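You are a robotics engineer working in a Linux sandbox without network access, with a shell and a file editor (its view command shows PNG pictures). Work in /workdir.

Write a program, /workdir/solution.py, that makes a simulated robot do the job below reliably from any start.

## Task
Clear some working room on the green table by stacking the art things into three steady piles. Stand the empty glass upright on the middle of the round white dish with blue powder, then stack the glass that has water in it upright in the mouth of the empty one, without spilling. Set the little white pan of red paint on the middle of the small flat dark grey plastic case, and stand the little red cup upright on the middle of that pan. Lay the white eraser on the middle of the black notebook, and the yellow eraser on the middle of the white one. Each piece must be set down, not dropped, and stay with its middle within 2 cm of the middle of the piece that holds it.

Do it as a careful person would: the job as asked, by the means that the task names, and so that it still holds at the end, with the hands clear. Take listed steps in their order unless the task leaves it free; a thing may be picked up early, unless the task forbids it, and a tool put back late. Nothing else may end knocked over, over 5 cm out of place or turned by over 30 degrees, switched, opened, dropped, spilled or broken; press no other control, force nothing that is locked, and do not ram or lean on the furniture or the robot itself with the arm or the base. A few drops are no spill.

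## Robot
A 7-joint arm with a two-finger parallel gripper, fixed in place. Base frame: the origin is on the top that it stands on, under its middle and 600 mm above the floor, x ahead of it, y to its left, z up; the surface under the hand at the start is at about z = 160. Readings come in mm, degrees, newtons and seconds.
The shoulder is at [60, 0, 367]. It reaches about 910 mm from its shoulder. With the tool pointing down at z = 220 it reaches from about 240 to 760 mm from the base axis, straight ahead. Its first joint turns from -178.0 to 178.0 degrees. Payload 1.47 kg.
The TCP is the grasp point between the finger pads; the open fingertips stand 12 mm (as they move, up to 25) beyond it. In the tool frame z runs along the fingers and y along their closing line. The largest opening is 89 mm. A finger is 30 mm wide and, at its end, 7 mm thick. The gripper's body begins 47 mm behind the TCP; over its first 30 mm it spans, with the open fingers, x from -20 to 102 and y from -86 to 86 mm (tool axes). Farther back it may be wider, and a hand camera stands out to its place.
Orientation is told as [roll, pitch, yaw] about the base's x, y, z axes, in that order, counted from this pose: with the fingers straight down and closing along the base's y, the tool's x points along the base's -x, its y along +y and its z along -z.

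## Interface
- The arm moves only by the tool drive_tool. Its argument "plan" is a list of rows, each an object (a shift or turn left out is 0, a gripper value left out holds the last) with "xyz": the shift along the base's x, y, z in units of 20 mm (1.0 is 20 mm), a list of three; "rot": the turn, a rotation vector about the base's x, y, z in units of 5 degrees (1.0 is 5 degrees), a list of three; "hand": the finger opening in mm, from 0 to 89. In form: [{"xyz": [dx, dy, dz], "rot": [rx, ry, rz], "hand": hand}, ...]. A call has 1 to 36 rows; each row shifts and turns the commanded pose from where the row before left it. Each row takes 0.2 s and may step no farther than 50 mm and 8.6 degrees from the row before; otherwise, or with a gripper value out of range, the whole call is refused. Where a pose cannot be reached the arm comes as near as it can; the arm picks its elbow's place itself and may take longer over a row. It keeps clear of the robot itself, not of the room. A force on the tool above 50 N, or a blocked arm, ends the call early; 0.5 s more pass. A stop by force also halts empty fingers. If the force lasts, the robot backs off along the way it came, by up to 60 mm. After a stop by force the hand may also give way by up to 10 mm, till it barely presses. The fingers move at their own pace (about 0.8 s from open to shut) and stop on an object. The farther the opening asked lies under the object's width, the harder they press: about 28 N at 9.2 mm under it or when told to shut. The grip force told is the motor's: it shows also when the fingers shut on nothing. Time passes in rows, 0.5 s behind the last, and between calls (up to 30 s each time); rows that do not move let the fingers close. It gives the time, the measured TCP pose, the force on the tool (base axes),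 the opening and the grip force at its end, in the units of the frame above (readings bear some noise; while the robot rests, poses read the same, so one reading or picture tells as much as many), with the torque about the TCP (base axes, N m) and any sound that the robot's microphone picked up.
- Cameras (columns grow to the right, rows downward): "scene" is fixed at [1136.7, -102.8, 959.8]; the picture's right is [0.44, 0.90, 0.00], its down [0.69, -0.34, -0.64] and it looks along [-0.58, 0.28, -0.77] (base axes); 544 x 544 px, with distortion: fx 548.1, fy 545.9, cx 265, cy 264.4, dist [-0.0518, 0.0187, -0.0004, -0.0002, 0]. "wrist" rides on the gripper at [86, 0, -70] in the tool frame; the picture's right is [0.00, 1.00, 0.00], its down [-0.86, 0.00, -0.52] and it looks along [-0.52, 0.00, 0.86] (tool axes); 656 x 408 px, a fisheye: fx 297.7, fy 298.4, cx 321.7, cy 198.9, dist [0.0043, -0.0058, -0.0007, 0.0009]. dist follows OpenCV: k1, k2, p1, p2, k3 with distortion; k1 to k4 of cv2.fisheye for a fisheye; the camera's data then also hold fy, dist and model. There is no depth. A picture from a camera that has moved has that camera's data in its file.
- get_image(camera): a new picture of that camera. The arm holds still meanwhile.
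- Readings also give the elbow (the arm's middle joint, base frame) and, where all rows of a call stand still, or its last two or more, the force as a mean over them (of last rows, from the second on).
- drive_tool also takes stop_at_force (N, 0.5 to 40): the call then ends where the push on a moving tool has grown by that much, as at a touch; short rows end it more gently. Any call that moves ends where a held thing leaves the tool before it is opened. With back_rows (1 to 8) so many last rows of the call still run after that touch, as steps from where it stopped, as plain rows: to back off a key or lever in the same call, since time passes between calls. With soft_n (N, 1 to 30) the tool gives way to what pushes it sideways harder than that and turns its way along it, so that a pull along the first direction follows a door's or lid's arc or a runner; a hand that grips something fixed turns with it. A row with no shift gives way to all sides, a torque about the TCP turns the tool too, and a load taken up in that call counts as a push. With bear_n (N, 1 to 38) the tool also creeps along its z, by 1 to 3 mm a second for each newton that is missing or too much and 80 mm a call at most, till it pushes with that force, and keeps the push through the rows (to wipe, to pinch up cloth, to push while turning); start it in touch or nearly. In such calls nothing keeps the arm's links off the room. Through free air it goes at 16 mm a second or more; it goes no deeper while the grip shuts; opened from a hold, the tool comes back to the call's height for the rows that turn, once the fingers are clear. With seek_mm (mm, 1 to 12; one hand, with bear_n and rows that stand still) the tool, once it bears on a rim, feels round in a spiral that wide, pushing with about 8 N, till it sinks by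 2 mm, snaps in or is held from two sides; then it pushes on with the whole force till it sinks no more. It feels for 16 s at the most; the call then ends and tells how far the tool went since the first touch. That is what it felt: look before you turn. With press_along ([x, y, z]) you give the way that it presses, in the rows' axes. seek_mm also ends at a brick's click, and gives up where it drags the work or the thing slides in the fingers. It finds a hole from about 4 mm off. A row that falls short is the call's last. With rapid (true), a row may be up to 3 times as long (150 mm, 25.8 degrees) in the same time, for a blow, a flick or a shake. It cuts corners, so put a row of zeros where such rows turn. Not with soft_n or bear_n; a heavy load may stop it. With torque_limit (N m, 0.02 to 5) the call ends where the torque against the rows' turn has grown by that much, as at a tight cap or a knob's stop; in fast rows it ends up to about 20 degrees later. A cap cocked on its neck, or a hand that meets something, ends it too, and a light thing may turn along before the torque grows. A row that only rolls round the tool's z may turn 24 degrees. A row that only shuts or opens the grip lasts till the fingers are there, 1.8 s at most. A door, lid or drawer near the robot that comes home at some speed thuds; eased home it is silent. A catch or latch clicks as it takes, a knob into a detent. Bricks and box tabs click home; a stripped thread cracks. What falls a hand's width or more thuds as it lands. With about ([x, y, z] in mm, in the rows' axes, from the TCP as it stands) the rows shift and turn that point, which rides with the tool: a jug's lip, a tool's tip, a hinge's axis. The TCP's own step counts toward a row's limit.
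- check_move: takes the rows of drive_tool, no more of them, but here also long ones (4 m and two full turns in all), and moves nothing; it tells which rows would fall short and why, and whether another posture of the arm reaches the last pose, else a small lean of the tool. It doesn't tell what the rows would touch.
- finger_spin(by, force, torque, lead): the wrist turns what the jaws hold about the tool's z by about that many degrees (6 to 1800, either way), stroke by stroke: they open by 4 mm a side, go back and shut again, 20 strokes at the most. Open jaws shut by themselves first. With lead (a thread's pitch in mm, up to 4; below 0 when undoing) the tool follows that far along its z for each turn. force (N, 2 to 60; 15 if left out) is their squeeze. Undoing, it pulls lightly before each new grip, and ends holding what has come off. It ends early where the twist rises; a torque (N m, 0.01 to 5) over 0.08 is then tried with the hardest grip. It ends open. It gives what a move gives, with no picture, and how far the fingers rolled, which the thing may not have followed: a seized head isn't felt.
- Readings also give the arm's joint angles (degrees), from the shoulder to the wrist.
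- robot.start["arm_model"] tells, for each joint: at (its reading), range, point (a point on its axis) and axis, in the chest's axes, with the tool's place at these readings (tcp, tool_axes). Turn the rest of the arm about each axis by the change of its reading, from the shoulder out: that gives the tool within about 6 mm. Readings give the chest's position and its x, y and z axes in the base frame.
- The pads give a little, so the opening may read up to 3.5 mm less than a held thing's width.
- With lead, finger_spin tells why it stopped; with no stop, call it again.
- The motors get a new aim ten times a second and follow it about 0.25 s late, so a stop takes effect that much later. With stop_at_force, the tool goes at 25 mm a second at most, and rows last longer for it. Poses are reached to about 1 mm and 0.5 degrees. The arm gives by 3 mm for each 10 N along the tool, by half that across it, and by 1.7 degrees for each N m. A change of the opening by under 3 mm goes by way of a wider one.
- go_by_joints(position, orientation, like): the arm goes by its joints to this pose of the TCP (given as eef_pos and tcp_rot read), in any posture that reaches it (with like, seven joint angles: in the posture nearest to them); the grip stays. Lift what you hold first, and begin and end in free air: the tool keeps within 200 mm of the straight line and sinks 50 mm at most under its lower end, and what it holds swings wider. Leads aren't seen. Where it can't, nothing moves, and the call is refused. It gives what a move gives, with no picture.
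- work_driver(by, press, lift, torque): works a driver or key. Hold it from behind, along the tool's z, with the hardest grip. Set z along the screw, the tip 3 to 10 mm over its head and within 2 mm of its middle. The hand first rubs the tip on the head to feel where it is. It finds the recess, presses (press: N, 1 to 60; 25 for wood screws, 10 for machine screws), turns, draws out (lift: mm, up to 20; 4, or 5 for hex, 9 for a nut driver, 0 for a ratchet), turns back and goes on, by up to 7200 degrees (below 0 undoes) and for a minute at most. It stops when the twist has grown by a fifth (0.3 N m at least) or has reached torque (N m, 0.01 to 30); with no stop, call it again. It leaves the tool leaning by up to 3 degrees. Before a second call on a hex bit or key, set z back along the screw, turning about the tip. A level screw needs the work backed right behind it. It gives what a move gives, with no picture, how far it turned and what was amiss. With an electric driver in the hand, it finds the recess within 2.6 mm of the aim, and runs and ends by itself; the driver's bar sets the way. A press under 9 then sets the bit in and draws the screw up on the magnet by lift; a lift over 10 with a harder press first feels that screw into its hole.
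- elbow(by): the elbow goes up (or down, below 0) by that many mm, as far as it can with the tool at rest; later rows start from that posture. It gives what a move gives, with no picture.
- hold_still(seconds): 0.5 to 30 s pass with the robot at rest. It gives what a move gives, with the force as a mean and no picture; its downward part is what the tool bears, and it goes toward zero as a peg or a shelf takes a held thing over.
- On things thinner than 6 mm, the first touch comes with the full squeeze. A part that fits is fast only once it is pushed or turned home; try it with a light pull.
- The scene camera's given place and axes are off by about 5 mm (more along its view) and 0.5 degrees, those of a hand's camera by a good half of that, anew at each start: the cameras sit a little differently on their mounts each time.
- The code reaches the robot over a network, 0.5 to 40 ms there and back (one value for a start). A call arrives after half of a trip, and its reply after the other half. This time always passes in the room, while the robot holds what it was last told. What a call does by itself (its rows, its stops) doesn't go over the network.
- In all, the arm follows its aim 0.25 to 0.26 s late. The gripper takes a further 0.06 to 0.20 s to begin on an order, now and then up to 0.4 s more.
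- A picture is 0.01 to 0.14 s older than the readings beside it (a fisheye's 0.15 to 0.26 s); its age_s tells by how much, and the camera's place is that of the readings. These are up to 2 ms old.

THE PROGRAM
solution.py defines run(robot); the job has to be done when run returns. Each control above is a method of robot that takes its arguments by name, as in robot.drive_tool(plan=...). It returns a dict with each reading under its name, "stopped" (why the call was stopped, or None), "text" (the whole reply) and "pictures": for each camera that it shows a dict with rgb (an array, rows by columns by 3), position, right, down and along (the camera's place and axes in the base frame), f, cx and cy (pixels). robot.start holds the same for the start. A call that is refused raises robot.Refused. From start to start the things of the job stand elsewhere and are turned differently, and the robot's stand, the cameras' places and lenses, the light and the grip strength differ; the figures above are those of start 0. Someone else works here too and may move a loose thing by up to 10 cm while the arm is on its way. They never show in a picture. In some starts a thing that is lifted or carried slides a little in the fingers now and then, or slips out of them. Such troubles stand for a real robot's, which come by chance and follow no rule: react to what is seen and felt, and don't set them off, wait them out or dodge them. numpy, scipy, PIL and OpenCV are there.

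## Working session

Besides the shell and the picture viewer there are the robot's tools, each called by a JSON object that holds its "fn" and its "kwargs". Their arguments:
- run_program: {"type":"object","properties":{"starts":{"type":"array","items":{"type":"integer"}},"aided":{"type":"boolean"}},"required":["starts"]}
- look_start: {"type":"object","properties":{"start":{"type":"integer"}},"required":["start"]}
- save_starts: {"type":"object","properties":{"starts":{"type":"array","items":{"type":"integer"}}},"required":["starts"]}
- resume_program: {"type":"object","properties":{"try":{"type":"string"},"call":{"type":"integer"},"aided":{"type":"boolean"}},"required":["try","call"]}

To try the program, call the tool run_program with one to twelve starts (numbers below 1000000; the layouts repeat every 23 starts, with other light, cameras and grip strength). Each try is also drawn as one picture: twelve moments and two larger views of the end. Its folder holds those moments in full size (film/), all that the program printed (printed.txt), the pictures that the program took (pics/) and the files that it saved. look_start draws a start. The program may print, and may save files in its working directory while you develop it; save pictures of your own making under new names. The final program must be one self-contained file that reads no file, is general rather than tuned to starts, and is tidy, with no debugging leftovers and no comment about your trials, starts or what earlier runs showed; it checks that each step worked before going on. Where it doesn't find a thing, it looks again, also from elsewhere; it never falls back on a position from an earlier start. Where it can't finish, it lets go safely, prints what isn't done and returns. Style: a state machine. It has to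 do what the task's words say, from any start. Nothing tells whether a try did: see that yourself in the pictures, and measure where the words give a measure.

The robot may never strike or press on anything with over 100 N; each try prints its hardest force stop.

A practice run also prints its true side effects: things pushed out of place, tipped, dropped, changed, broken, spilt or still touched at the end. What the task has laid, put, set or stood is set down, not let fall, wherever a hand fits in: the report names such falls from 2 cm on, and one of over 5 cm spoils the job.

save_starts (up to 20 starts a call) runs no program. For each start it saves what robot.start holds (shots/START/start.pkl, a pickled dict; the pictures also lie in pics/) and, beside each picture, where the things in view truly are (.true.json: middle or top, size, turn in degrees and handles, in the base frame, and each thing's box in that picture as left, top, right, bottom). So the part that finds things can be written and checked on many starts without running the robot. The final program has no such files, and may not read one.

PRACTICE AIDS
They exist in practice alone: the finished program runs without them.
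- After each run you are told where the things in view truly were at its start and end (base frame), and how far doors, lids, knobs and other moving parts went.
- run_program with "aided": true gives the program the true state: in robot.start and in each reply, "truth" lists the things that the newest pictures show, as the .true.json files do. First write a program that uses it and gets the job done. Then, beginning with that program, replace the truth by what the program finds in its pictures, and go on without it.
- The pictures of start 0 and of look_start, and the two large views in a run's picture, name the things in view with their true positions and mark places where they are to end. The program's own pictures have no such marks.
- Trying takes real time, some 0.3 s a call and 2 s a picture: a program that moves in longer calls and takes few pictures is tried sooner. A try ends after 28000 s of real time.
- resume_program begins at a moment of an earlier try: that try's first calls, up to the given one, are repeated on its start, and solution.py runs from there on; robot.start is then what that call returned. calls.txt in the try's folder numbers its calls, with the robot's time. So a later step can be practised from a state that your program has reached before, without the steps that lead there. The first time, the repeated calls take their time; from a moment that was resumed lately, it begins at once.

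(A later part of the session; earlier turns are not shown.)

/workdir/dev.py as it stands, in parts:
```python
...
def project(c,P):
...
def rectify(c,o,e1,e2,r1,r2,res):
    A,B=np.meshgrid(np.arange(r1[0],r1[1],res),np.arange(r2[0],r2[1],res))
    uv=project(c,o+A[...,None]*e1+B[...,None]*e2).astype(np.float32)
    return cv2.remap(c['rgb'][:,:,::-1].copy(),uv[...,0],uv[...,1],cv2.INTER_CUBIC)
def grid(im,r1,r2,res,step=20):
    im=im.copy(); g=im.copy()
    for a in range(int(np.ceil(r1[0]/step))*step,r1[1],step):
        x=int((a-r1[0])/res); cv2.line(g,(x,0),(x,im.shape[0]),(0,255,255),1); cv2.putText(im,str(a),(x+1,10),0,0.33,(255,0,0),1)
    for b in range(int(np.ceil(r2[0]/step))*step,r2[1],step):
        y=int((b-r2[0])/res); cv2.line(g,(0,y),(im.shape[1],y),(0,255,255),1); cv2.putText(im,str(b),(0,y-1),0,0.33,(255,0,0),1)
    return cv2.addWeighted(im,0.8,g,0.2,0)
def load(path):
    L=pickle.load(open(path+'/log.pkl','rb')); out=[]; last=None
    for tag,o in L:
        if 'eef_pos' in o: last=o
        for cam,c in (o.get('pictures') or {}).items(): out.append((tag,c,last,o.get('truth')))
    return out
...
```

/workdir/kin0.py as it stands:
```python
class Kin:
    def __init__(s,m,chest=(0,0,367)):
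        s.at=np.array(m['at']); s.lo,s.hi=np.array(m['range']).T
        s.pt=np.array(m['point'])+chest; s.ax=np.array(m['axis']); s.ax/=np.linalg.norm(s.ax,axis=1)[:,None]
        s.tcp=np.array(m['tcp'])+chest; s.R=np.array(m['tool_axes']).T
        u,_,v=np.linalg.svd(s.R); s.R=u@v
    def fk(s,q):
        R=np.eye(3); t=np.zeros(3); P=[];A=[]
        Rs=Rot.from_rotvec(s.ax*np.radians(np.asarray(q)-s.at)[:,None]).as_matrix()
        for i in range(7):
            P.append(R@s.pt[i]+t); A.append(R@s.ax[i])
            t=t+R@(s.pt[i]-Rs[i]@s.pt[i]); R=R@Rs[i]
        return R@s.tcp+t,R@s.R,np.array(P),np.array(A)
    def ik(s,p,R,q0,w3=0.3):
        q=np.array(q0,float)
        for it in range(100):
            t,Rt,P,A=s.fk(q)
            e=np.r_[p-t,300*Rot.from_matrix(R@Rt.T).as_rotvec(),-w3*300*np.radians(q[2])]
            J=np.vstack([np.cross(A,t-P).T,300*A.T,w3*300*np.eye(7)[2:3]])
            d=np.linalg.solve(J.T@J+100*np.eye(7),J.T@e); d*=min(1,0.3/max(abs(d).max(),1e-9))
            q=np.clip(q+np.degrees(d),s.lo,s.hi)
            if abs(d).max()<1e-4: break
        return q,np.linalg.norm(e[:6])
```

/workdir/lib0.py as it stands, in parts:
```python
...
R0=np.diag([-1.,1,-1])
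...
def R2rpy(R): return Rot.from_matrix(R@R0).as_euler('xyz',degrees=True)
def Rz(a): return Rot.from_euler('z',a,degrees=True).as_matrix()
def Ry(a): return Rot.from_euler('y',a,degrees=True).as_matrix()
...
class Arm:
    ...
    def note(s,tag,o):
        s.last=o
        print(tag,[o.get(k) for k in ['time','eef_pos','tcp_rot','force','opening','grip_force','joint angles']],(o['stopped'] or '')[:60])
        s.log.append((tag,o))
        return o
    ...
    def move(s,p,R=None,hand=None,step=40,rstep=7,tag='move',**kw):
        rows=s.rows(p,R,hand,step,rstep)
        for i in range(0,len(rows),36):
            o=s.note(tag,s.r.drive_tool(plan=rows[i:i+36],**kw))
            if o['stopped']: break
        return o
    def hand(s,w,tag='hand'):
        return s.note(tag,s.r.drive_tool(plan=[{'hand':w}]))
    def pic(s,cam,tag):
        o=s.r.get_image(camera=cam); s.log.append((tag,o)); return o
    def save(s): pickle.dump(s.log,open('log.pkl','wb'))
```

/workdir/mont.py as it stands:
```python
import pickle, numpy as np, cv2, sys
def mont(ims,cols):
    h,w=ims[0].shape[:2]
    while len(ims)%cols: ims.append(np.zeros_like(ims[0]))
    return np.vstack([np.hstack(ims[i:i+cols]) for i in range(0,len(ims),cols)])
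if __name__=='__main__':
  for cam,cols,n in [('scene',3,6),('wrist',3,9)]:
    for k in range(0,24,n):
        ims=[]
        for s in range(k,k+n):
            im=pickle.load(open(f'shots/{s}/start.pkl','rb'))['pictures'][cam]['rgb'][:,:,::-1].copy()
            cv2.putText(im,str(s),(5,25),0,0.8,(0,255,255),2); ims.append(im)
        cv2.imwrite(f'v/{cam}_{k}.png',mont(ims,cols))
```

View /workdir/v/a.png

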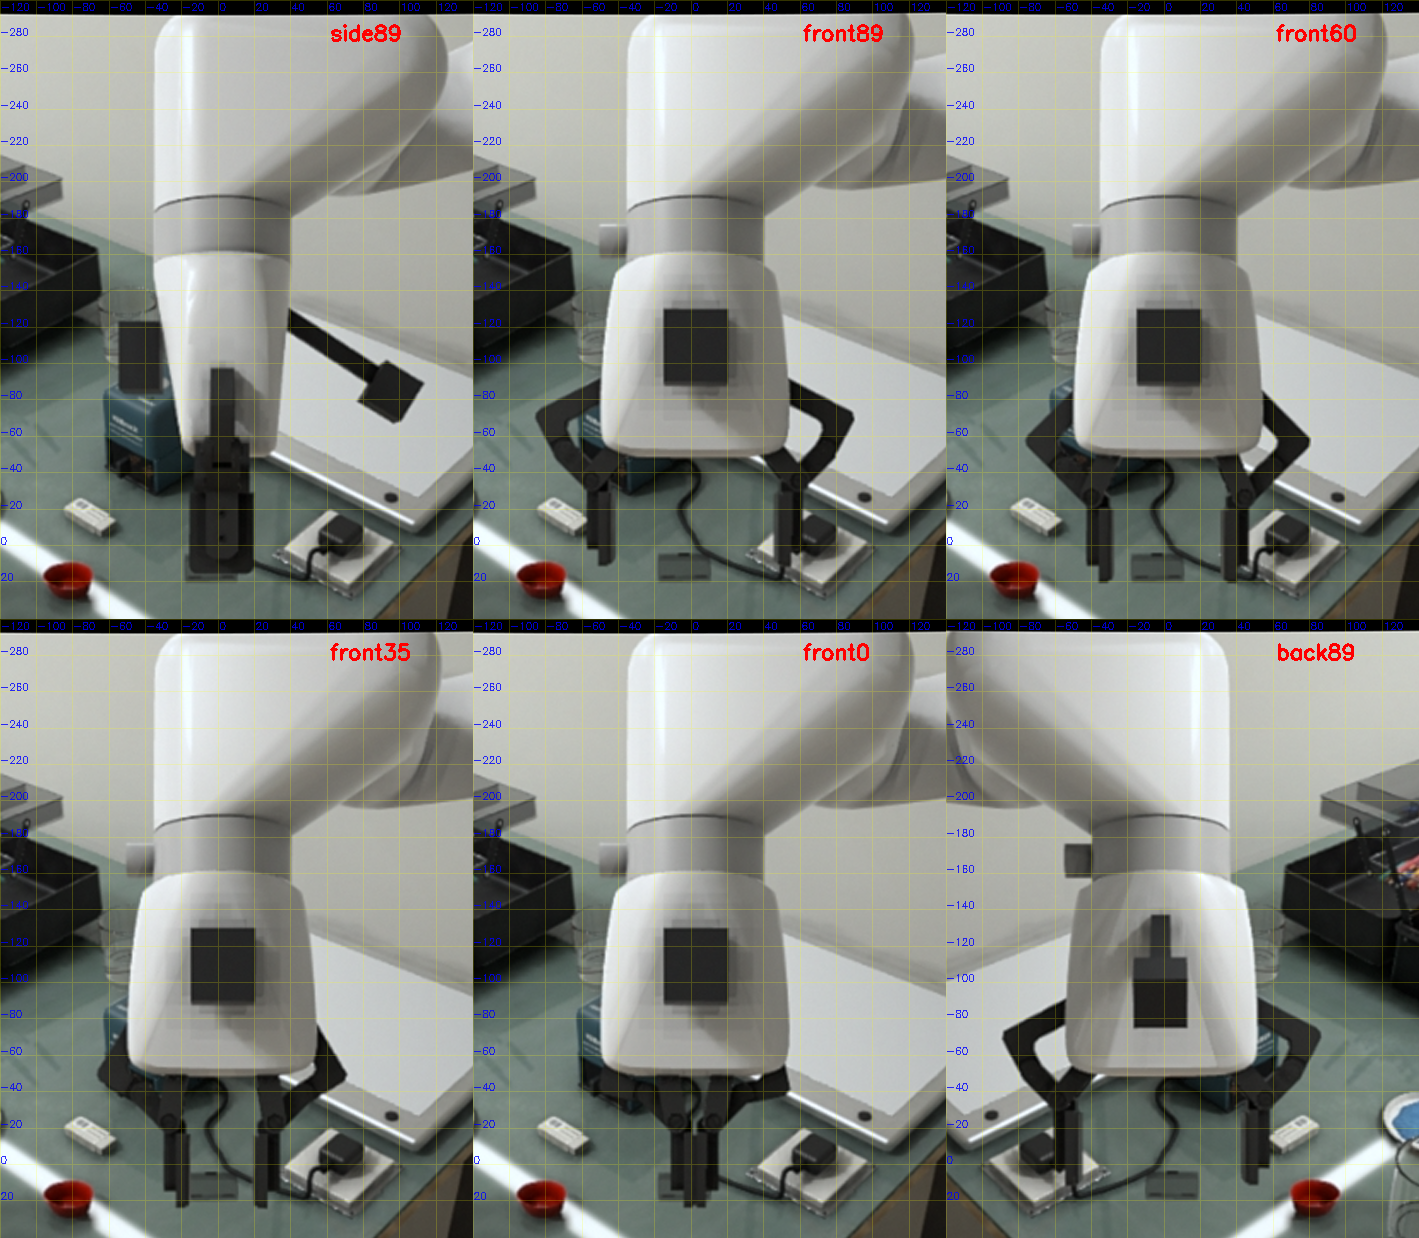

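View /workdir/v/b.png

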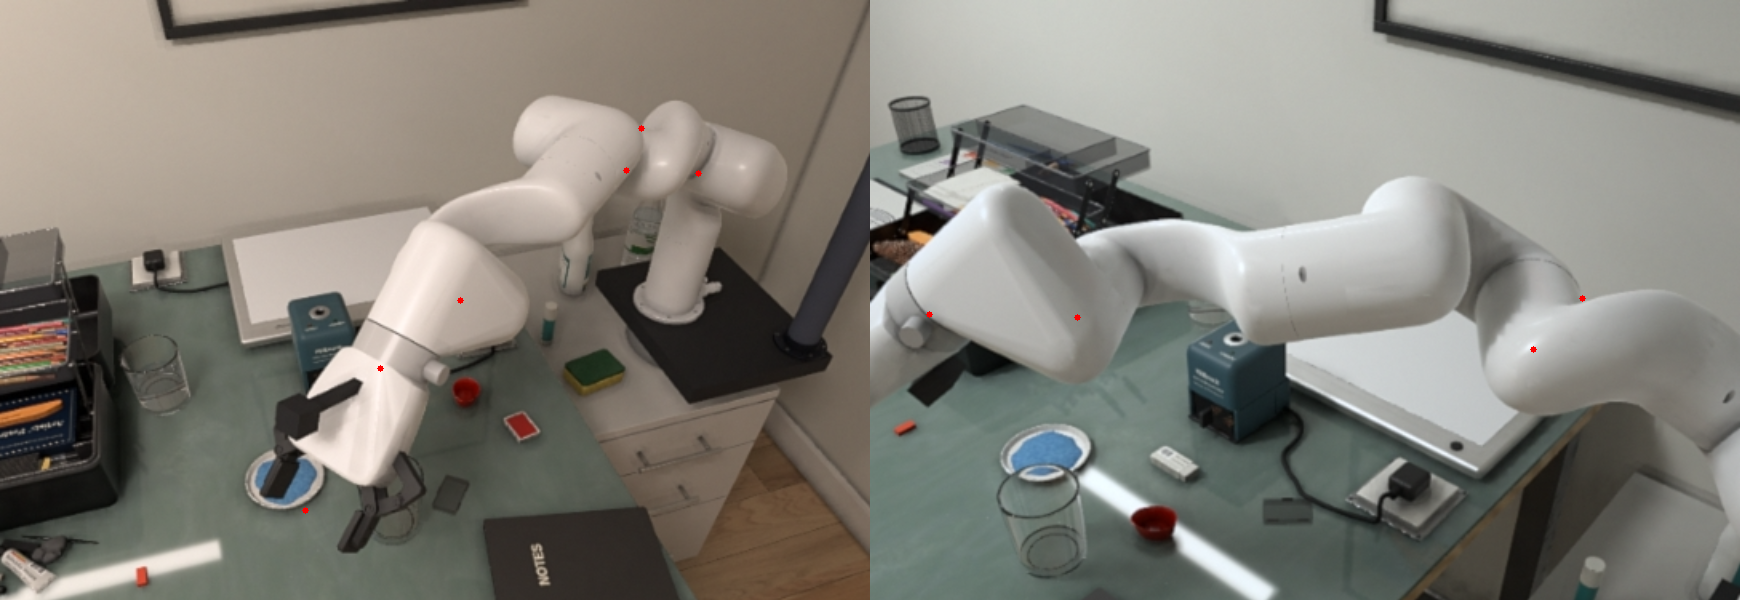

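```bash
cd /workdir; cat lib0.py kin0.py > solution.py; cat >> solution.py <<'E'
def tip(w): return 25-53.5+np.sqrt(53.5**2-((w-20)/2)**2)
def run(robot):
    a=Arm(robot); k=Kin(robot.start['arm_model'])
    T={t['name']:t for t in robot.start['truth']}
    C=lambda n:np.array(T[n]['centre'])
    az=lambda p:np.degrees(np.arctan2(p[1],p[0]-60))
    def goj(p,R):
        p=np.array(p,float)
        q,e=k.ik(p,R,[az(p),30,0,80,0,50,0],w3=0.05)
        a.note('joints',robot.go_by_joints(position=list(p),orientation=list(R2rpy(R)),like=list(q)))
    def G(p,th): return Rz(az(p))@Ry(-th)@Rz(180)@R0
    def at(p,z): return np.array([p[0],p[1],z])
    def weigh(tag): a.note(tag,robot.hold_still(seconds=2))
    try:
        goj([450,200,480],Rz(204)@R0)
        a.pic('wrist','survey')
        d=C('chalk powder dish')
        for n,zt in [('spare glass',245),('water glass',275)]:
            g=C(n); R=G(g,50)
            a.move(at(g,400)-Rz(az(g))@[80,0,0],R,hand=89); a.pic('wrist',n+' far')
            a.move(at(g,300),R); a.pic('wrist',n+' above'); weigh('tare')
            a.move(at(g,238),R,step=8,stop_at_force=4); a.pic('wrist',n+' at')
            a.hand(70); a.pic('wrist',n+' grip')
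            a.move(at(g,260),R,step=5); weigh('held')
            a.move(at(g,370),R,step=10); a.pic('wrist',n+' lifted')
            R=G(d,50)
            a.move(at(d,370),R,step=15,rstep=3); a.pic('wrist',n+' over'); 
            a.move(at(d,zt+(20 if n[0]=='s' else 72)),R,step=10); a.pic('wrist',n+' over2');a.pic('scene',n+' over2')
            a.move(at(d,230),R,step=3,stop_at_force=3); weigh('down'); a.pic('wrist',n+' down');a.pic('scene',n+' down')
            a.hand(89); a.pic('wrist',n+' open')
            a.move(at(d,400),R,step=15); o=a.pic('wrist',n+' done'); a.pic('scene',n+' done')
            print([t for t in o['truth'] if 'glass' in t['name']])
        a.move([600,250,450],G(d,0))
        for n,m,w,zb,top in [('watercolour pan','chalk case',32,160,173),('mixing cup','chalk case',39,165,184),('sleeved eraser','notebook',24,160,173),('soft art eraser','notebook',22,160,185)]:
            g=C(n);d=C(m)
            def Y(p,y): return Rz((y-az(p)-90)%180+90+az(p))@R0
            R=Y(g,T[n]['yaw'])
            z=zb+2+tip(w)
            a.move(at(g,400),R,hand=w+22); a.move(at(g,290),R); a.pic('wrist',n+' above')
            a.move(at(g,230),R); a.pic('wrist',n+' near')
            a.move(at(g,z),R,step=5,stop_at_force=4); a.pic('wrist',n+' at')
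            a.hand(w-6)
            a.move(at(g,300),R,step=15); a.pic('wrist',n+' lifted')
            R=Y(d,T[m]['yaw'])
            a.move(at(d,300),R,step=25); a.move(at(d,z-160+top+20),R,step=25); a.pic('wrist',n+' over')
            a.move(at(d,z-160+top-10),R,step=3,stop_at_force=2.5)
            a.hand(w+15); a.move(at(d,300),R,step=15); o=a.pic('wrist',n+' done')
            print([t for t in o['truth'] if n in t['name']])
        a.pic('scene','end')
    finally:
        a.save()
E
```

```text
(no output)
```

{"fn": "run_program", "kwargs": {"starts": [0], "aided": true}}

```text
start 0: the program ran to its end; ended at 148 s after 126 calls; force stops 0; side effects: none; picture: runs/006_start0/film.png
truly, at the start (base frame, mm): spare glass middle [699.0, 276.0, 206.0], turned -2.0 degrees; chalk powder dish middle [855.0, 246.0, 165.0], turned -170.0 degrees; water glass middle [916.0, 50.0, 206.0], turned -99.0 degrees; watercolour pan middle [409.0, 100.0, 166.0], turned -66.0 degrees; chalk case middle [588.0, 264.0, 165.0], turned -91.0 degrees; mixing cup middle [440.0, 224.0, 170.0], turned -125.0 degrees; sleeved eraser middle [706.0, 200.0, 166.0], turned 180.0 degrees; notebook middle [475.0, 430.0, 167.0], turned 3.0 degrees; soft art eraser middle [453.0, 281.0, 166.0], turned 180.0 degrees; electric pencil sharpener plug middle [450.0, -5.0, 175.0], turned 180.0 degrees; light box power button middle [445.0, -95.0, 182.0], slid to -0.0 (shut 0.0, open 2.0); electric pencil sharpener cord middle [545.0, 34.0, 168.0]; electric pencil sharpener middle [700.0, 5.0, 216.0], turned 180.0 degrees
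truly, at the end (base frame, mm): spare glass middle [862.0, 250.0, 215.0], turned -8.0 degrees; chalk powder dish middle [855.0, 246.0, 165.0], turned -170.0 degrees; water glass middle [855.0, 246.0, 293.0], turned -84.0 degrees; watercolour pan middle [588.0, 266.0, 178.0], turned 89.0 degrees; chalk case middle [588.0, 264.0, 165.0], turned -91.0 degrees; mixing cup middle [589.0, 263.0, 193.0], turned -91.0 degrees; sleeved eraser middle [476.0, 431.0, 179.0], turned -177.0 degrees; notebook middle [475.0, 430.0, 167.0], turned 3.0 degrees; soft art eraser middle [475.0, 430.0, 191.0], turned -177.0 degrees; chalk case lid middle [588.0, 264.0, 171.0], turned to -0.0 degrees (shut 0.0, open 140.0); electric pencil sharpener cord middle [545.0, 34.0, 168.0]
truly, parts that move: light box power button slides from 0 (shut) to 2 (open) mm: -0 at the start, -0 to -0 on the way, -0 at the end; chalk case lid turns from 0 (shut) to 140 (open) degrees: -0 at the start, -0 to -0 on the way, -0 at the end
ove [122.3, [474.3, 428.0, 301.1], [-0.1, 0.1, -176.9], [0.1, -0.2, -0.2], 24.0, 13.9, [44.7, 25.4, 1.6, 87.4, -0.7, 67.0, 43.2]] 
move [123.6, [475.2, 431.0, 220.2], [-0.2, 0.2, -176.8], [-0.2, 0.0, -0.1], 24.0, 14.5, [44.6, 30.4, 1.8, 93.5, -1.0, 55.9, 43.5]] 
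move [125.8, [475.5, 431.6, 202.9], [-0.1, 0.0, -177.3], [0.5, -0.7, 0.3], 24.0, 14.4, [44.7, 32.0, 1.7, 93.9, -1.0, 53.9, 44.1]] stopped in row 8: the force on the tool changed by as much a
hand [126.9, [475.2, 430.9, 203.0], [0.3, -0.2, -177.3], [0.1, 0.3, -0.1], 39.4, 0.0, [44.7, 32.2, 1.6, 93.6, -1.2, 54.6, 44.2]] 
move [128.8, [475.7, 430.1, 299.2], [-0.2, 0.1, -176.9], [-0.9, 0.1, 0.2], 39.4, 0.1, [44.2, 25.9, 2.1, 87.0, -0.9, 66.8, 43.4]] 
[{'name': 'sleeved eraser', 'centre': [476.0, 431.0, 179.0], 'size': [60.0, 24.0, 12.0], 'yaw': -177.0, 'tilt': 0, 'foot_top_z': [173.0, 185.0]}]
move [130.5, [455.0, 280.0, 401.2], [0.0, -0.1, 179.9], [-0.1, -0.1, 0.0], 44.4, 0.0, [36.8, 1.0, -1.5, 103.5, 0.1, 75.6, 35.4]] 
move [131.6, [449.9, 285.0, 290.0], [0.0, -0.1, 179.9], [0.2, 0.1, 0.5], 44.4, 0.1, [36.6, 4.7, -0.4, 117.6, 0.1, 57.8, 36.1]] 
move [132.5, [455.1, 276.5, 232.7], [-0.1, -0.1, 179.9], [-0.4, 0.2, 0.5], 44.4, 0.1, [35.6, 9.2, -0.7, 122.2, 0.3, 48.7, 34.9]] 
move [135.1, [452.2, 281.3, 183.7], [0.1, 0.1, -179.7], [-0.7, -0.3, 0.4], 44.4, 0.0, [35.9, 14.3, -0.2, 124.7, -0.1, 41.0, 35.5]] 
hand [136.9, [452.2, 281.4, 185.4], [0.0, 0.1, -179.7], [-1.8, -0.2, 4.7], 21.4, 13.5, [35.8, 14.1, -0.2, 124.6, 0.0, 41.2, 35.4]] 
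move [139.8, [451.0, 281.8, 297.9], [0.0, 0.2, 179.7], [0.2, -0.9, 0.0], 21.4, 13.2, [35.5, 3.9, 0.3, 117.3, -0.1, 58.7, 36.1]] 
move [141.9, [477.4, 429.4, 301.3], [-0.1, 0.0, -176.9], [-0.1, 0.0, -0.6], 21.4, 13.6, [44.3, 26.2, 1.9, 86.3, -0.8, 67.5, 43.3]] 
move [143.0, [473.4, 431.0, 230.8], [-0.1, 0.0, -176.9], [0.1, -0.1, 0.1], 21.4, 13.6, [44.4, 29.6, 2.1, 92.9, -1.2, 57.4, 43.8]] 
move [145.3, [475.2, 430.3, 210.2], [0.3, -0.2, -176.9], [-0.5, 0.0, 0.4], 21.4, 13.8, [44.4, 31.5, 2.0, 93.3, -1.4, 55.5, 43.9]] stopped in row 9: the force on the tool changed by as much a
hand [146.2, [476.0, 429.8, 210.3], [0.3, -0.2, -176.9], [0.1, 0.0, 0.5], 37.1, 0.1, [44.3, 31.6, 2.0, 93.2, -1.4, 55.6, 43.8]] 
move [147.9, [473.5, 429.9, 299.4], [0.1, 0.0, -177.0], [0.5, -0.8, 0.2], 37.1, 0.1, [44.2, 25.9, 2.4, 87.0, -1.2, 67.2, 43.9]] 
[{'name': 'soft art eraser', 'centre': [475.0, 430.0, 191.0], 'size': [45.0, 22.0, 11.0], 'yaw': -177.0, 'tilt': 0, 'foot_top_z': [185.0, 196.0]}]
```

```bash
cd /workdir; head -56 runs/006_start0/printed.txt | sed -E 's/, \[[^]]*\]\] /] /' | cut -c1-330| grep -v "^move.*\] $" ; cat > t.py <<'E'
from dev import *
L=load('runs/006_start0')
ims=[]
for tag,c,o,_ in L:
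    if c['model']=='fisheye' and 'glass' in tag and any(tag.endswith(x) for x in ['above','at','grip','over2','down','done']):
        im=c['rgb'][:,:,::-1].copy(); cv2.putText(im,tag,(200,20),0,0.6,(0,255,255),2); ims.append(im)
cv2.imwrite('v/a.png',mont(ims,3))
ims=[]
for tag,c,o,_ in L:
    if c['model']!='fisheye' and 'water' in tag:
        u,v=project(c,[855,246,260]).astype(int)
        ims.append(cv2.resize(c['rgb'][v-130:v+110,u-110:u+90,::-1],None,fx=2.6,fy=2.6,interpolation=cv2.INTER_CUBIC))
cv2.imwrite('v/b.png',mont(ims,3))
E
python3 t.py
```

```text
joints [3.6, [450.0, 199.9, 480.4], [0.0, -0.2, -156.0], [0.7, -0.5, 0.4], 88.9, 0.1] 
tare [9.8, [700.1, 275.3, 297.3], [-0.2, 50.0, -156.7], [0.2, -0.3, 0.0], 88.9, 0.0] 
hand [13.7, [698.7, 276.3, 236.2], [-0.2, 50.0, -157.2], [0.6, 0.0, 0.7], 77.7, 19.9] 
held [17.8, [700.0, 275.2, 261.9], [-0.2, 49.9, -156.6], [0.1, 0.1, -2.1], 77.7, 19.4] 
move [28.5, [855.4, 244.3, 245.4], [0.0, 49.8, -162.8], [-0.3, 0.1, -1.5], 77.7, 19.4] stopped in row 9: the force on the tool changed by as much a
down [31.0, [855.6, 244.3, 245.4], [0.1, 49.8, -162.7], [0.5, -0.3, -1.8], 77.7, 20.3] 
hand [32.4, [855.6, 244.3, 245.7], [0.1, 49.8, -162.7], [0.0, 0.2, -0.5], 88.8, 0.1] 
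[{'name': 'spare glass', 'centre': [856.0, 244.0, 215.0], 'size': [80.0, 78.0, 92.0], 'yaw': -8.0, 'tilt': 0, 'foot_top_z': [169.0, 261.0]}, {'name': 'water glass', 'centre': [916.0, 50.0, 206.0], 'size': [80.0, 78.0, 92.0], 'yaw': -99.0, 'tilt': 0, 'foot_top_z': [160.0, 252.0]}]
tare [42.5, [917.3, 50.0, 300.6], [0.1, 50.1, -176.5], [0.3, 0.3, -0.5], 88.8, 0.0] 
hand [46.8, [914.2, 52.3, 240.0], [-0.2, 49.9, -177.3], [0.6, -1.2, 0.1], 77.8, 20.8] 
held [51.0, [916.1, 51.3, 257.2], [-0.2, 49.8, -176.8], [-0.4, -0.5, -4.1], 77.8, 20.6] 
move [60.2, [855.8, 246.1, 340.7], [0.0, 50.0, -163.0], [-0.6, -0.5, -1.8], 77.8, 20.7] stopped in row 5: the force on the tool changed by as much a
down [62.7, [855.9, 246.4, 340.8], [0.0, 50.0, -162.9], [-0.3, 0.5, -2.8], 77.8, 20.5] 
hand [63.9, [855.9, 246.4, 341.0], [0.0, 50.0, -162.9], [0.0, -0.2, 0.6], 89.3, 0.1] 
[{'name': 'spare glass', 'centre': [858.0, 246.0, 215.0], 'size': [80.0, 78.0, 92.0], 'yaw': -7.0, 'tilt': 0, 'foot_top_z': [169.0, 261.0]}, {'name': 'water glass', 'centre': [850.0, 244.0, 294.0], 'size': [80.0, 78.0, 92.0], 'yaw': -82.0, 'tilt': 14, 'foot_top_z': [239.0, 349.0]}]
hand [76.2, [406.8, 99.9, 185.6], [-0.3, -0.1, 114.3], [-0.6, -0.2, 0.5], 31.9, 14.5] 
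move [87.5, [588.0, 265.0, 197.4], [0.0, 0.0, -91.1], [-0.3, 0.7, 0.6], 31.9, 15.0] stopped in row 10: the force on the tool changed by as much 
hand [88.4, [587.9, 265.0, 197.3], [0.0, 0.0, -91.1], [0.4, 0.9, -0.4], 47.4, 0.2] 
[{'name': 'watercolour pan', 'centre': [588.0, 266.0, 178.0], 'size': [44.0, 32.0, 11.0], 'yaw': 89.0, 'tilt': 0, 'foot_top_z': [172.0, 183.0]}]
hand [97.3, [439.6, 224.7, 193.0], [-0.1, 0.1, -125.0], [-1.0, 0.4, -0.2], 38.0, 10.1] 
move [105.1, [588.3, 263.2, 215.8], [0.1, 0.1, -90.7], [0.7, 0.1, 0.8], 38.0, 10.2] stopped in row 10: the force on the tool changed by as much 
hand [106.2, [588.3, 263.1, 215.7], [0.1, 0.1, -90.7], [-0.2, -0.2, 0.4], 54.2, 0.1] 
[{'name': 'mixing cup', 'centre': [589.0, 263.0, 193.0], 'size': [50.0, 39.0, 21.0], 'yaw': -91.0, 'tilt': 0, 'foot_top_z': [183.0, 204.0]}]
```

View /workdir/v/a.png

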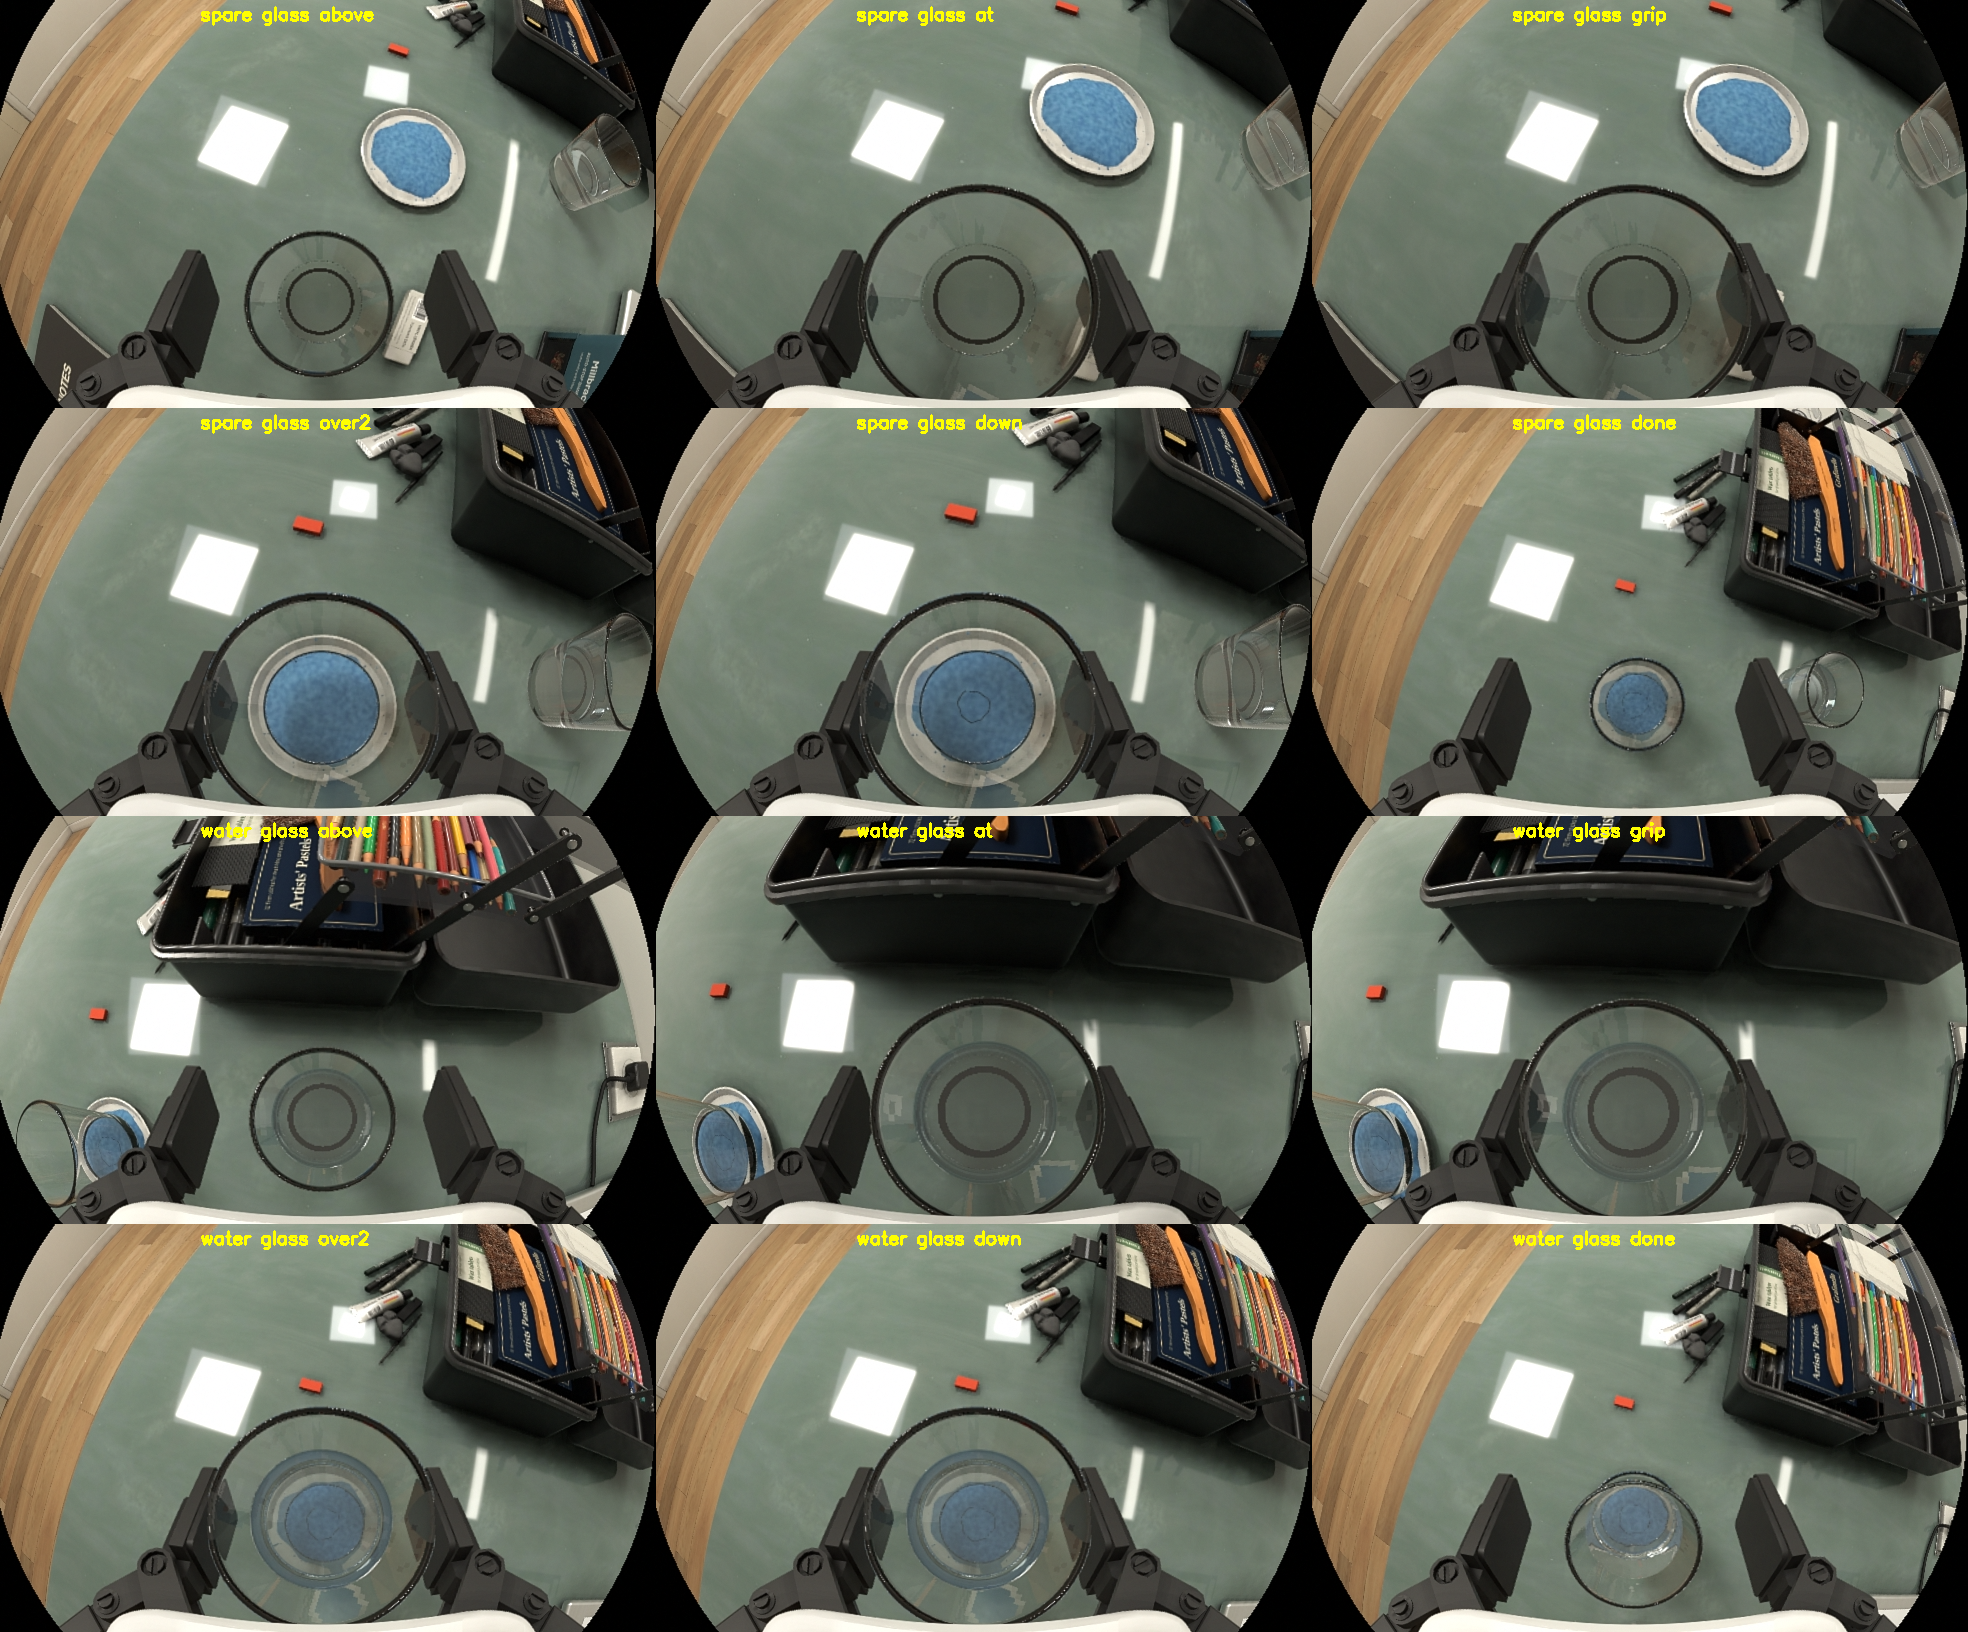

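View /workdir/v/b.png

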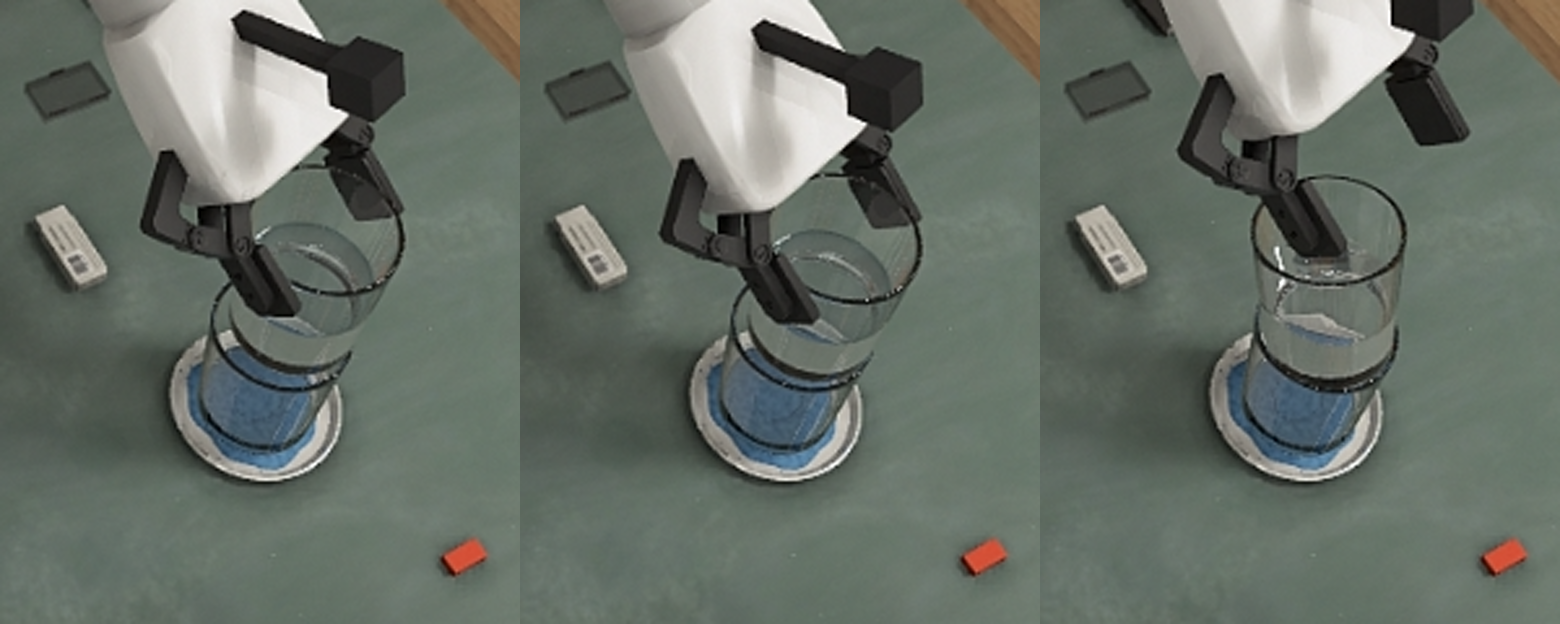

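```bash
cd /workdir; sed -n '40,56p' runs/006_start0/calls.txt | cut -c1-110; cat > t.py <<'E'
from dev import *
L=load('runs/006_start0')
ims=[]
for tag,c,o,_ in L:
    if tag in('spare glass at','water glass at'):
        g=[699,276] if tag[0]=='s' else [916,50]
        for z in (252,160):
            ims.append(grid(rectify(c,np.array(g+[z]),np.array([0,-1.,0]),np.array([-1.,0,0]),(-50,50),(-50,50),0.22),(-50,50),(-50,50),0.22,10))
cv2.imwrite('v/a.png',mont(ims,4))
E
python3 t.py
```

```text
40 51.0 s hold_still
41 54.0 s drive_tool
42 54.0 s get_image
43 57.5 s drive_tool
44 57.5 s get_image
45 58.6 s drive_tool
46 58.6 s get_image
47 58.7 s get_image
48 60.2 s drive_tool
49 62.7 s hold_still
50 62.8 s get_image
51 62.8 s get_image
52 63.9 s drive_tool
53 63.9 s get_image
54 65.4 s drive_tool
55 65.4 s get_image
56 65.4 s get_image
```

View /workdir/v/a.png

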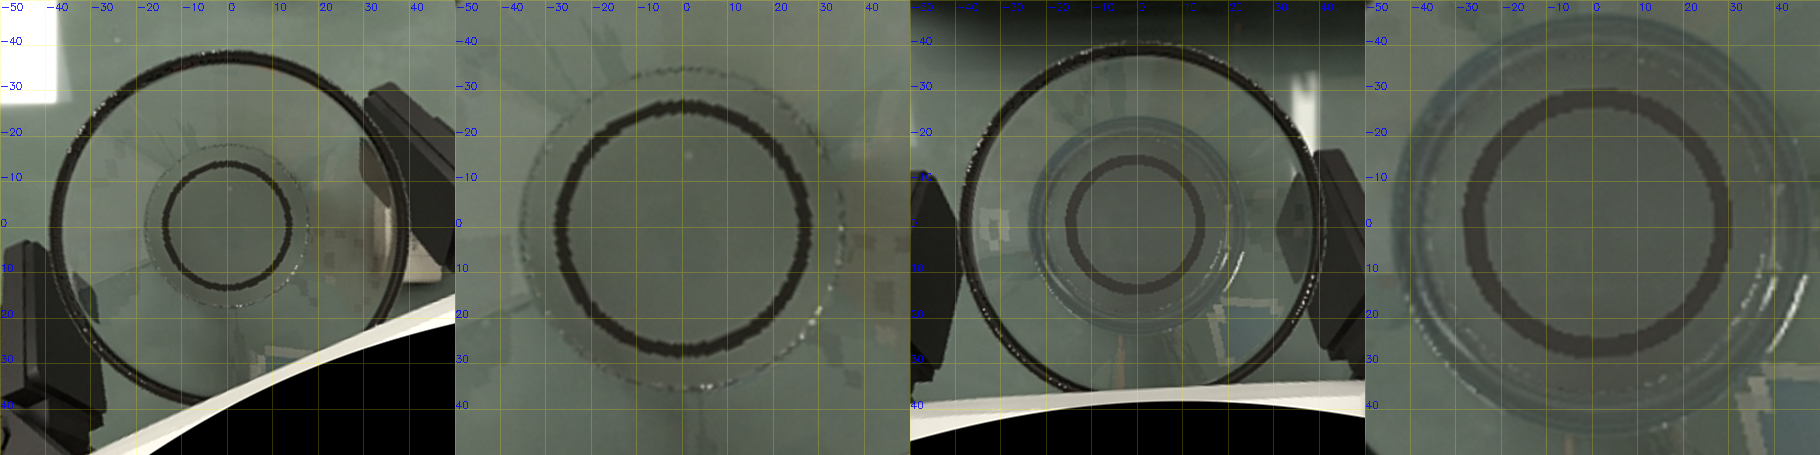

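```bash
cd /workdir; cat lib0.py kin0.py > solution.py; cat >> solution.py <<'E'
def run(robot):
    a=Arm(robot)
    def rel(d,n=1,tag='rel',zero=0,**kw):
        o=robot.drive_tool(plan=[{'xyz':list(np.array(d)/20/n)}]*n+[{}]*zero,**kw); a.last=o; a.log.append((tag,o))
        print(tag,np.round(d,1),o['eef_pos'],o['tcp_rot'],o['force'],o['torque'],(o['stopped'] or '')[:18]); return o
    def still(s=1):
        o=robot.hold_still(seconds=s); a.last=o; print('   still',o['eef_pos'],o['tcp_rot'],o['force'],o['torque']); return o
    def truth(tag):
        o=a.pic('wrist',tag); T={t['name']:t for t in o['truth']}
        print([(T[n]['centre'],T[n]['tilt']) for n in ['spare glass','water glass'] if n in T]); return T
    try:
        still()
        for d in [(0,0,3),(0,0,-3),(0,0,3),(0,0,-3),(.5,0,0),(.5,0,0),(0,.5,0),(0,.5,0),(-1,-1,0),(0,0,0.2),(0,0,-0.2)]:
            rel(d)
        for d in [(0,0,10),(0,0,-10),(0,0,10),(0,0,-10)]:
            rel(d,5,zero=2)
        for i in range(3):
            T=truth('t'); e=np.array(T['spare glass']['centre'])-T['water glass']['centre']; e[2]=0
            if np.abs(e).max()<0.5: break
            rel(e)
        still(2)
        for i in range(14):
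            o=rel((0,0,-5),3,stop_at_force=2.5)
            if o['stopped']:
                still(2); truth('stop')
                o=rel((0,0,-10),10,stop_at_force=6); still(2); truth('stop2'); break
        a.pic('scene','s')
        a.hand(89); truth('open')
        rel((0,0,70),5); truth('up'); still(20); truth('later'); a.pic('scene','s')
    finally:
        a.save()
E
```

```text
(no output)
```

{"fn": "resume_program", "kwargs": {"try": "006_start0", "call": 45, "aided": true}}

```text
start 0: the program ran to its end; ended at 114 s after 41 calls; force stops 0; side effects: none; picture: runs/007_start0/film.png
truly, at the start (base frame, mm): spare glass middle [699.0, 276.0, 206.0], turned -2.0 degrees; chalk powder dish middle [855.0, 246.0, 165.0], turned -170.0 degrees; water glass middle [916.0, 50.0, 206.0], turned -99.0 degrees; watercolour pan middle [409.0, 100.0, 166.0], turned -66.0 degrees; chalk case middle [588.0, 264.0, 165.0], turned -91.0 degrees; mixing cup middle [440.0, 224.0, 170.0], turned -125.0 degrees; sleeved eraser middle [706.0, 200.0, 166.0], turned 180.0 degrees; notebook middle [475.0, 430.0, 167.0], turned 3.0 degrees; soft art eraser middle [453.0, 281.0, 166.0], turned 180.0 degrees; electric pencil sharpener plug middle [450.0, -5.0, 175.0], turned 180.0 degrees; light box power button middle [445.0, -95.0, 182.0], slid to -0.0 (shut 0.0, open 2.0); electric pencil sharpener cord middle [545.0, 34.0, 168.0]; electric pencil sharpener middle [700.0, 5.0, 216.0], turned 180.0 degrees
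truly, at the end (base frame, mm): spare glass middle [856.0, 245.0, 215.0], turned -8.0 degrees; chalk powder dish middle [855.0, 246.0, 165.0], turned -170.0 degrees; water glass middle [856.0, 245.0, 288.0], turned -85.0 degrees; watercolour pan middle [409.0, 100.0, 166.0], turned -66.0 degrees; chalk case middle [588.0, 264.0, 165.0], turned -91.0 degrees; mixing cup middle [440.0, 224.0, 170.0], turned -125.0 degrees; sleeved eraser middle [706.0, 200.0, 166.0], turned 180.0 degrees; notebook middle [475.0, 430.0, 167.0], turned 3.0 degrees; soft art eraser middle [453.0, 281.0, 166.0], turned 180.0 degrees; chalk stub middle [990.0, 300.0, 163.0], turned 180.0 degrees; marker cap middle [1043.0, 161.0, 207.0], turned -9.0 degrees; marker cap middle [1046.0, 146.0, 207.0], turned 144.0 degrees; marker cap middle [1047.0, 132.0, 207.0], turned 154.0 degrees; marker cap middle [1049.0, 117.0, 207.0], turned 167.0 degrees; marker cap middle [1049.0, 88.0, 207.0], turned 180.0 degrees; kneaded eraser middle [1096.0, 231.0, 168.0]
truly, parts that move: light box power button slides from 0 (shut) to 2 (open) mm: -0 at the start, -0 to -0 on the way, -0 at the end; chalk case lid turns from 0 (shut) to 140 (open) degrees: -0 at the start, -0 to -0 on the way, -0 at the end
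5.8, 346.3] [0.1, 49.9, -163.0] [-0.2, -0.8, -4.8] [-0.02, 0.01, -0.02] 
rel [ 0.   0.  -0.2] [854.2, 245.7, 345.3] [0.1, 49.9, -163.0] [-0.2, 0.6, -5.3] [-0.01, 0.02, -0.01] 
rel [ 0  0 10] [854.9, 245.7, 355.5] [0.1, 49.9, -163.0] [-0.6, -0.5, -4.5] [0.0, -0.02, 0.0] 
rel [  0   0 -10] [854.9, 246.4, 346.8] [0.1, 49.9, -163.0] [-0.4, -0.3, -4.2] [-0.01, 0.03, 0.0] 
rel [ 0  0 10] [854.7, 245.5, 355.2] [0.1, 49.9, -163.0] [0.2, -0.5, -3.5] [0.0, 0.01, 0.02] 
rel [  0   0 -10] [855.1, 245.9, 346.0] [0.1, 49.9, -163.0] [0.1, 0.9, -4.1] [-0.01, 0.02, -0.01] 
[([856.0, 245.0, 215.0], 0), ([858.0, 246.0, 312.0], 0)]
rel [-2. -1.  0.] [852.6, 245.0, 345.7] [0.1, 49.9, -163.0] [-0.6, 0.1, -4.2] [0.02, 0.05, -0.04] 
[([856.0, 245.0, 215.0], 0), ([856.0, 246.0, 312.0], 0)]
rel [ 0. -1.  0.] [852.4, 244.2, 346.9] [0.1, 49.9, -163.0] [0.2, 0.0, -4.5] [-0.01, 0.02, 0.02] 
[([856.0, 245.0, 215.0], 0), ([855.0, 245.0, 313.0], 0)]
rel [1. 0. 0.] [853.6, 243.6, 346.5] [0.1, 49.9, -163.0] [0.2, 0.1, -3.9] [-0.01, 0.01, 0.0] 
   still [853.6, 243.7, 346.4] [0.1, 49.9, -163.0] [0.3, -0.8, -3.1] [0.0, 0.01, -0.03]
rel [ 0  0 -5] [854.2, 242.9, 342.1] [0.1, 49.9, -163.1] [0.4, -0.1, -4.0] [-0.02, 0.06, 0.05] 
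rel [ 0  0 -5] [853.5, 243.4, 336.5] [0.1, 49.9, -163.0] [0.3, 1.0, -3.7] [0.02, -0.05, -0.05] 
rel [ 0  0 -5] [852.7, 243.4, 331.9] [0.1, 49.9, -163.0] [-0.8, 0.0, -3.8] [0.01, 0.04, 0.02] 
rel [ 0  0 -5] [852.3, 244.4, 325.8] [0.1, 49.9, -163.0] [0.0, 0.3, -3.7] [-0.01, 0.01, -0.02] 
rel [ 0  0 -5] [853.2, 244.3, 323.0] [0.1, 49.8, -163.0] [-2.0, -0.4, -3.1] [0.01, 0.01, 0.02] stopped in row 3: 
   still [853.3, 244.3, 322.9] [0.1, 49.8, -163.0] [0.0, 0.2, -4.7] [-0.04, 0.04, 0.02]
[([856.0, 245.0, 215.0], 0), ([856.0, 245.0, 289.0], 0)]
rel [  0   0 -10] [853.2, 244.4, 322.2] [0.1, 49.9, -163.0] [0.0, 0.9, -1.6] [0.09, -0.03, 0.02] stopped in row 6: 
   still [853.4, 244.5, 322.2] [0.1, 49.9, -163.0] [0.2, -0.7, -3.6] [0.04, 0.0, -0.02]
[([856.0, 245.0, 215.0], 0), ([856.0, 245.0, 288.0], 0)]
hand [92.3, [853.5, 244.5, 322.6], [0.1, 49.9, -163.0], [1.2, -0.8, 0.0], 88.8, 0.1, [17.6, 48.8, -0.7, 70.0, 0.5, 11.3, 0.0]] 
[([856.0, 245.0, 215.0], 0), ([856.0, 245.0, 288.0], 0)]
rel [ 0  0 70] [852.9, 243.4, 391.6] [0.1, 49.8, -163.1] [0.0, -0.6, -0.5] [0.01, -0.01, 0.01] 
[([856.0, 245.0, 215.0], 0), ([856.0, 245.0, 288.0], 0)]
   still [853.0, 243.9, 391.9] [0.1, 49.9, -163.0] [-0.4, -0.4, -0.5] [-0.01, 0.0, 0.01]
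[([856.0, 245.0, 215.0], 0), ([856.0, 245.0, 288.0], 0)]
```

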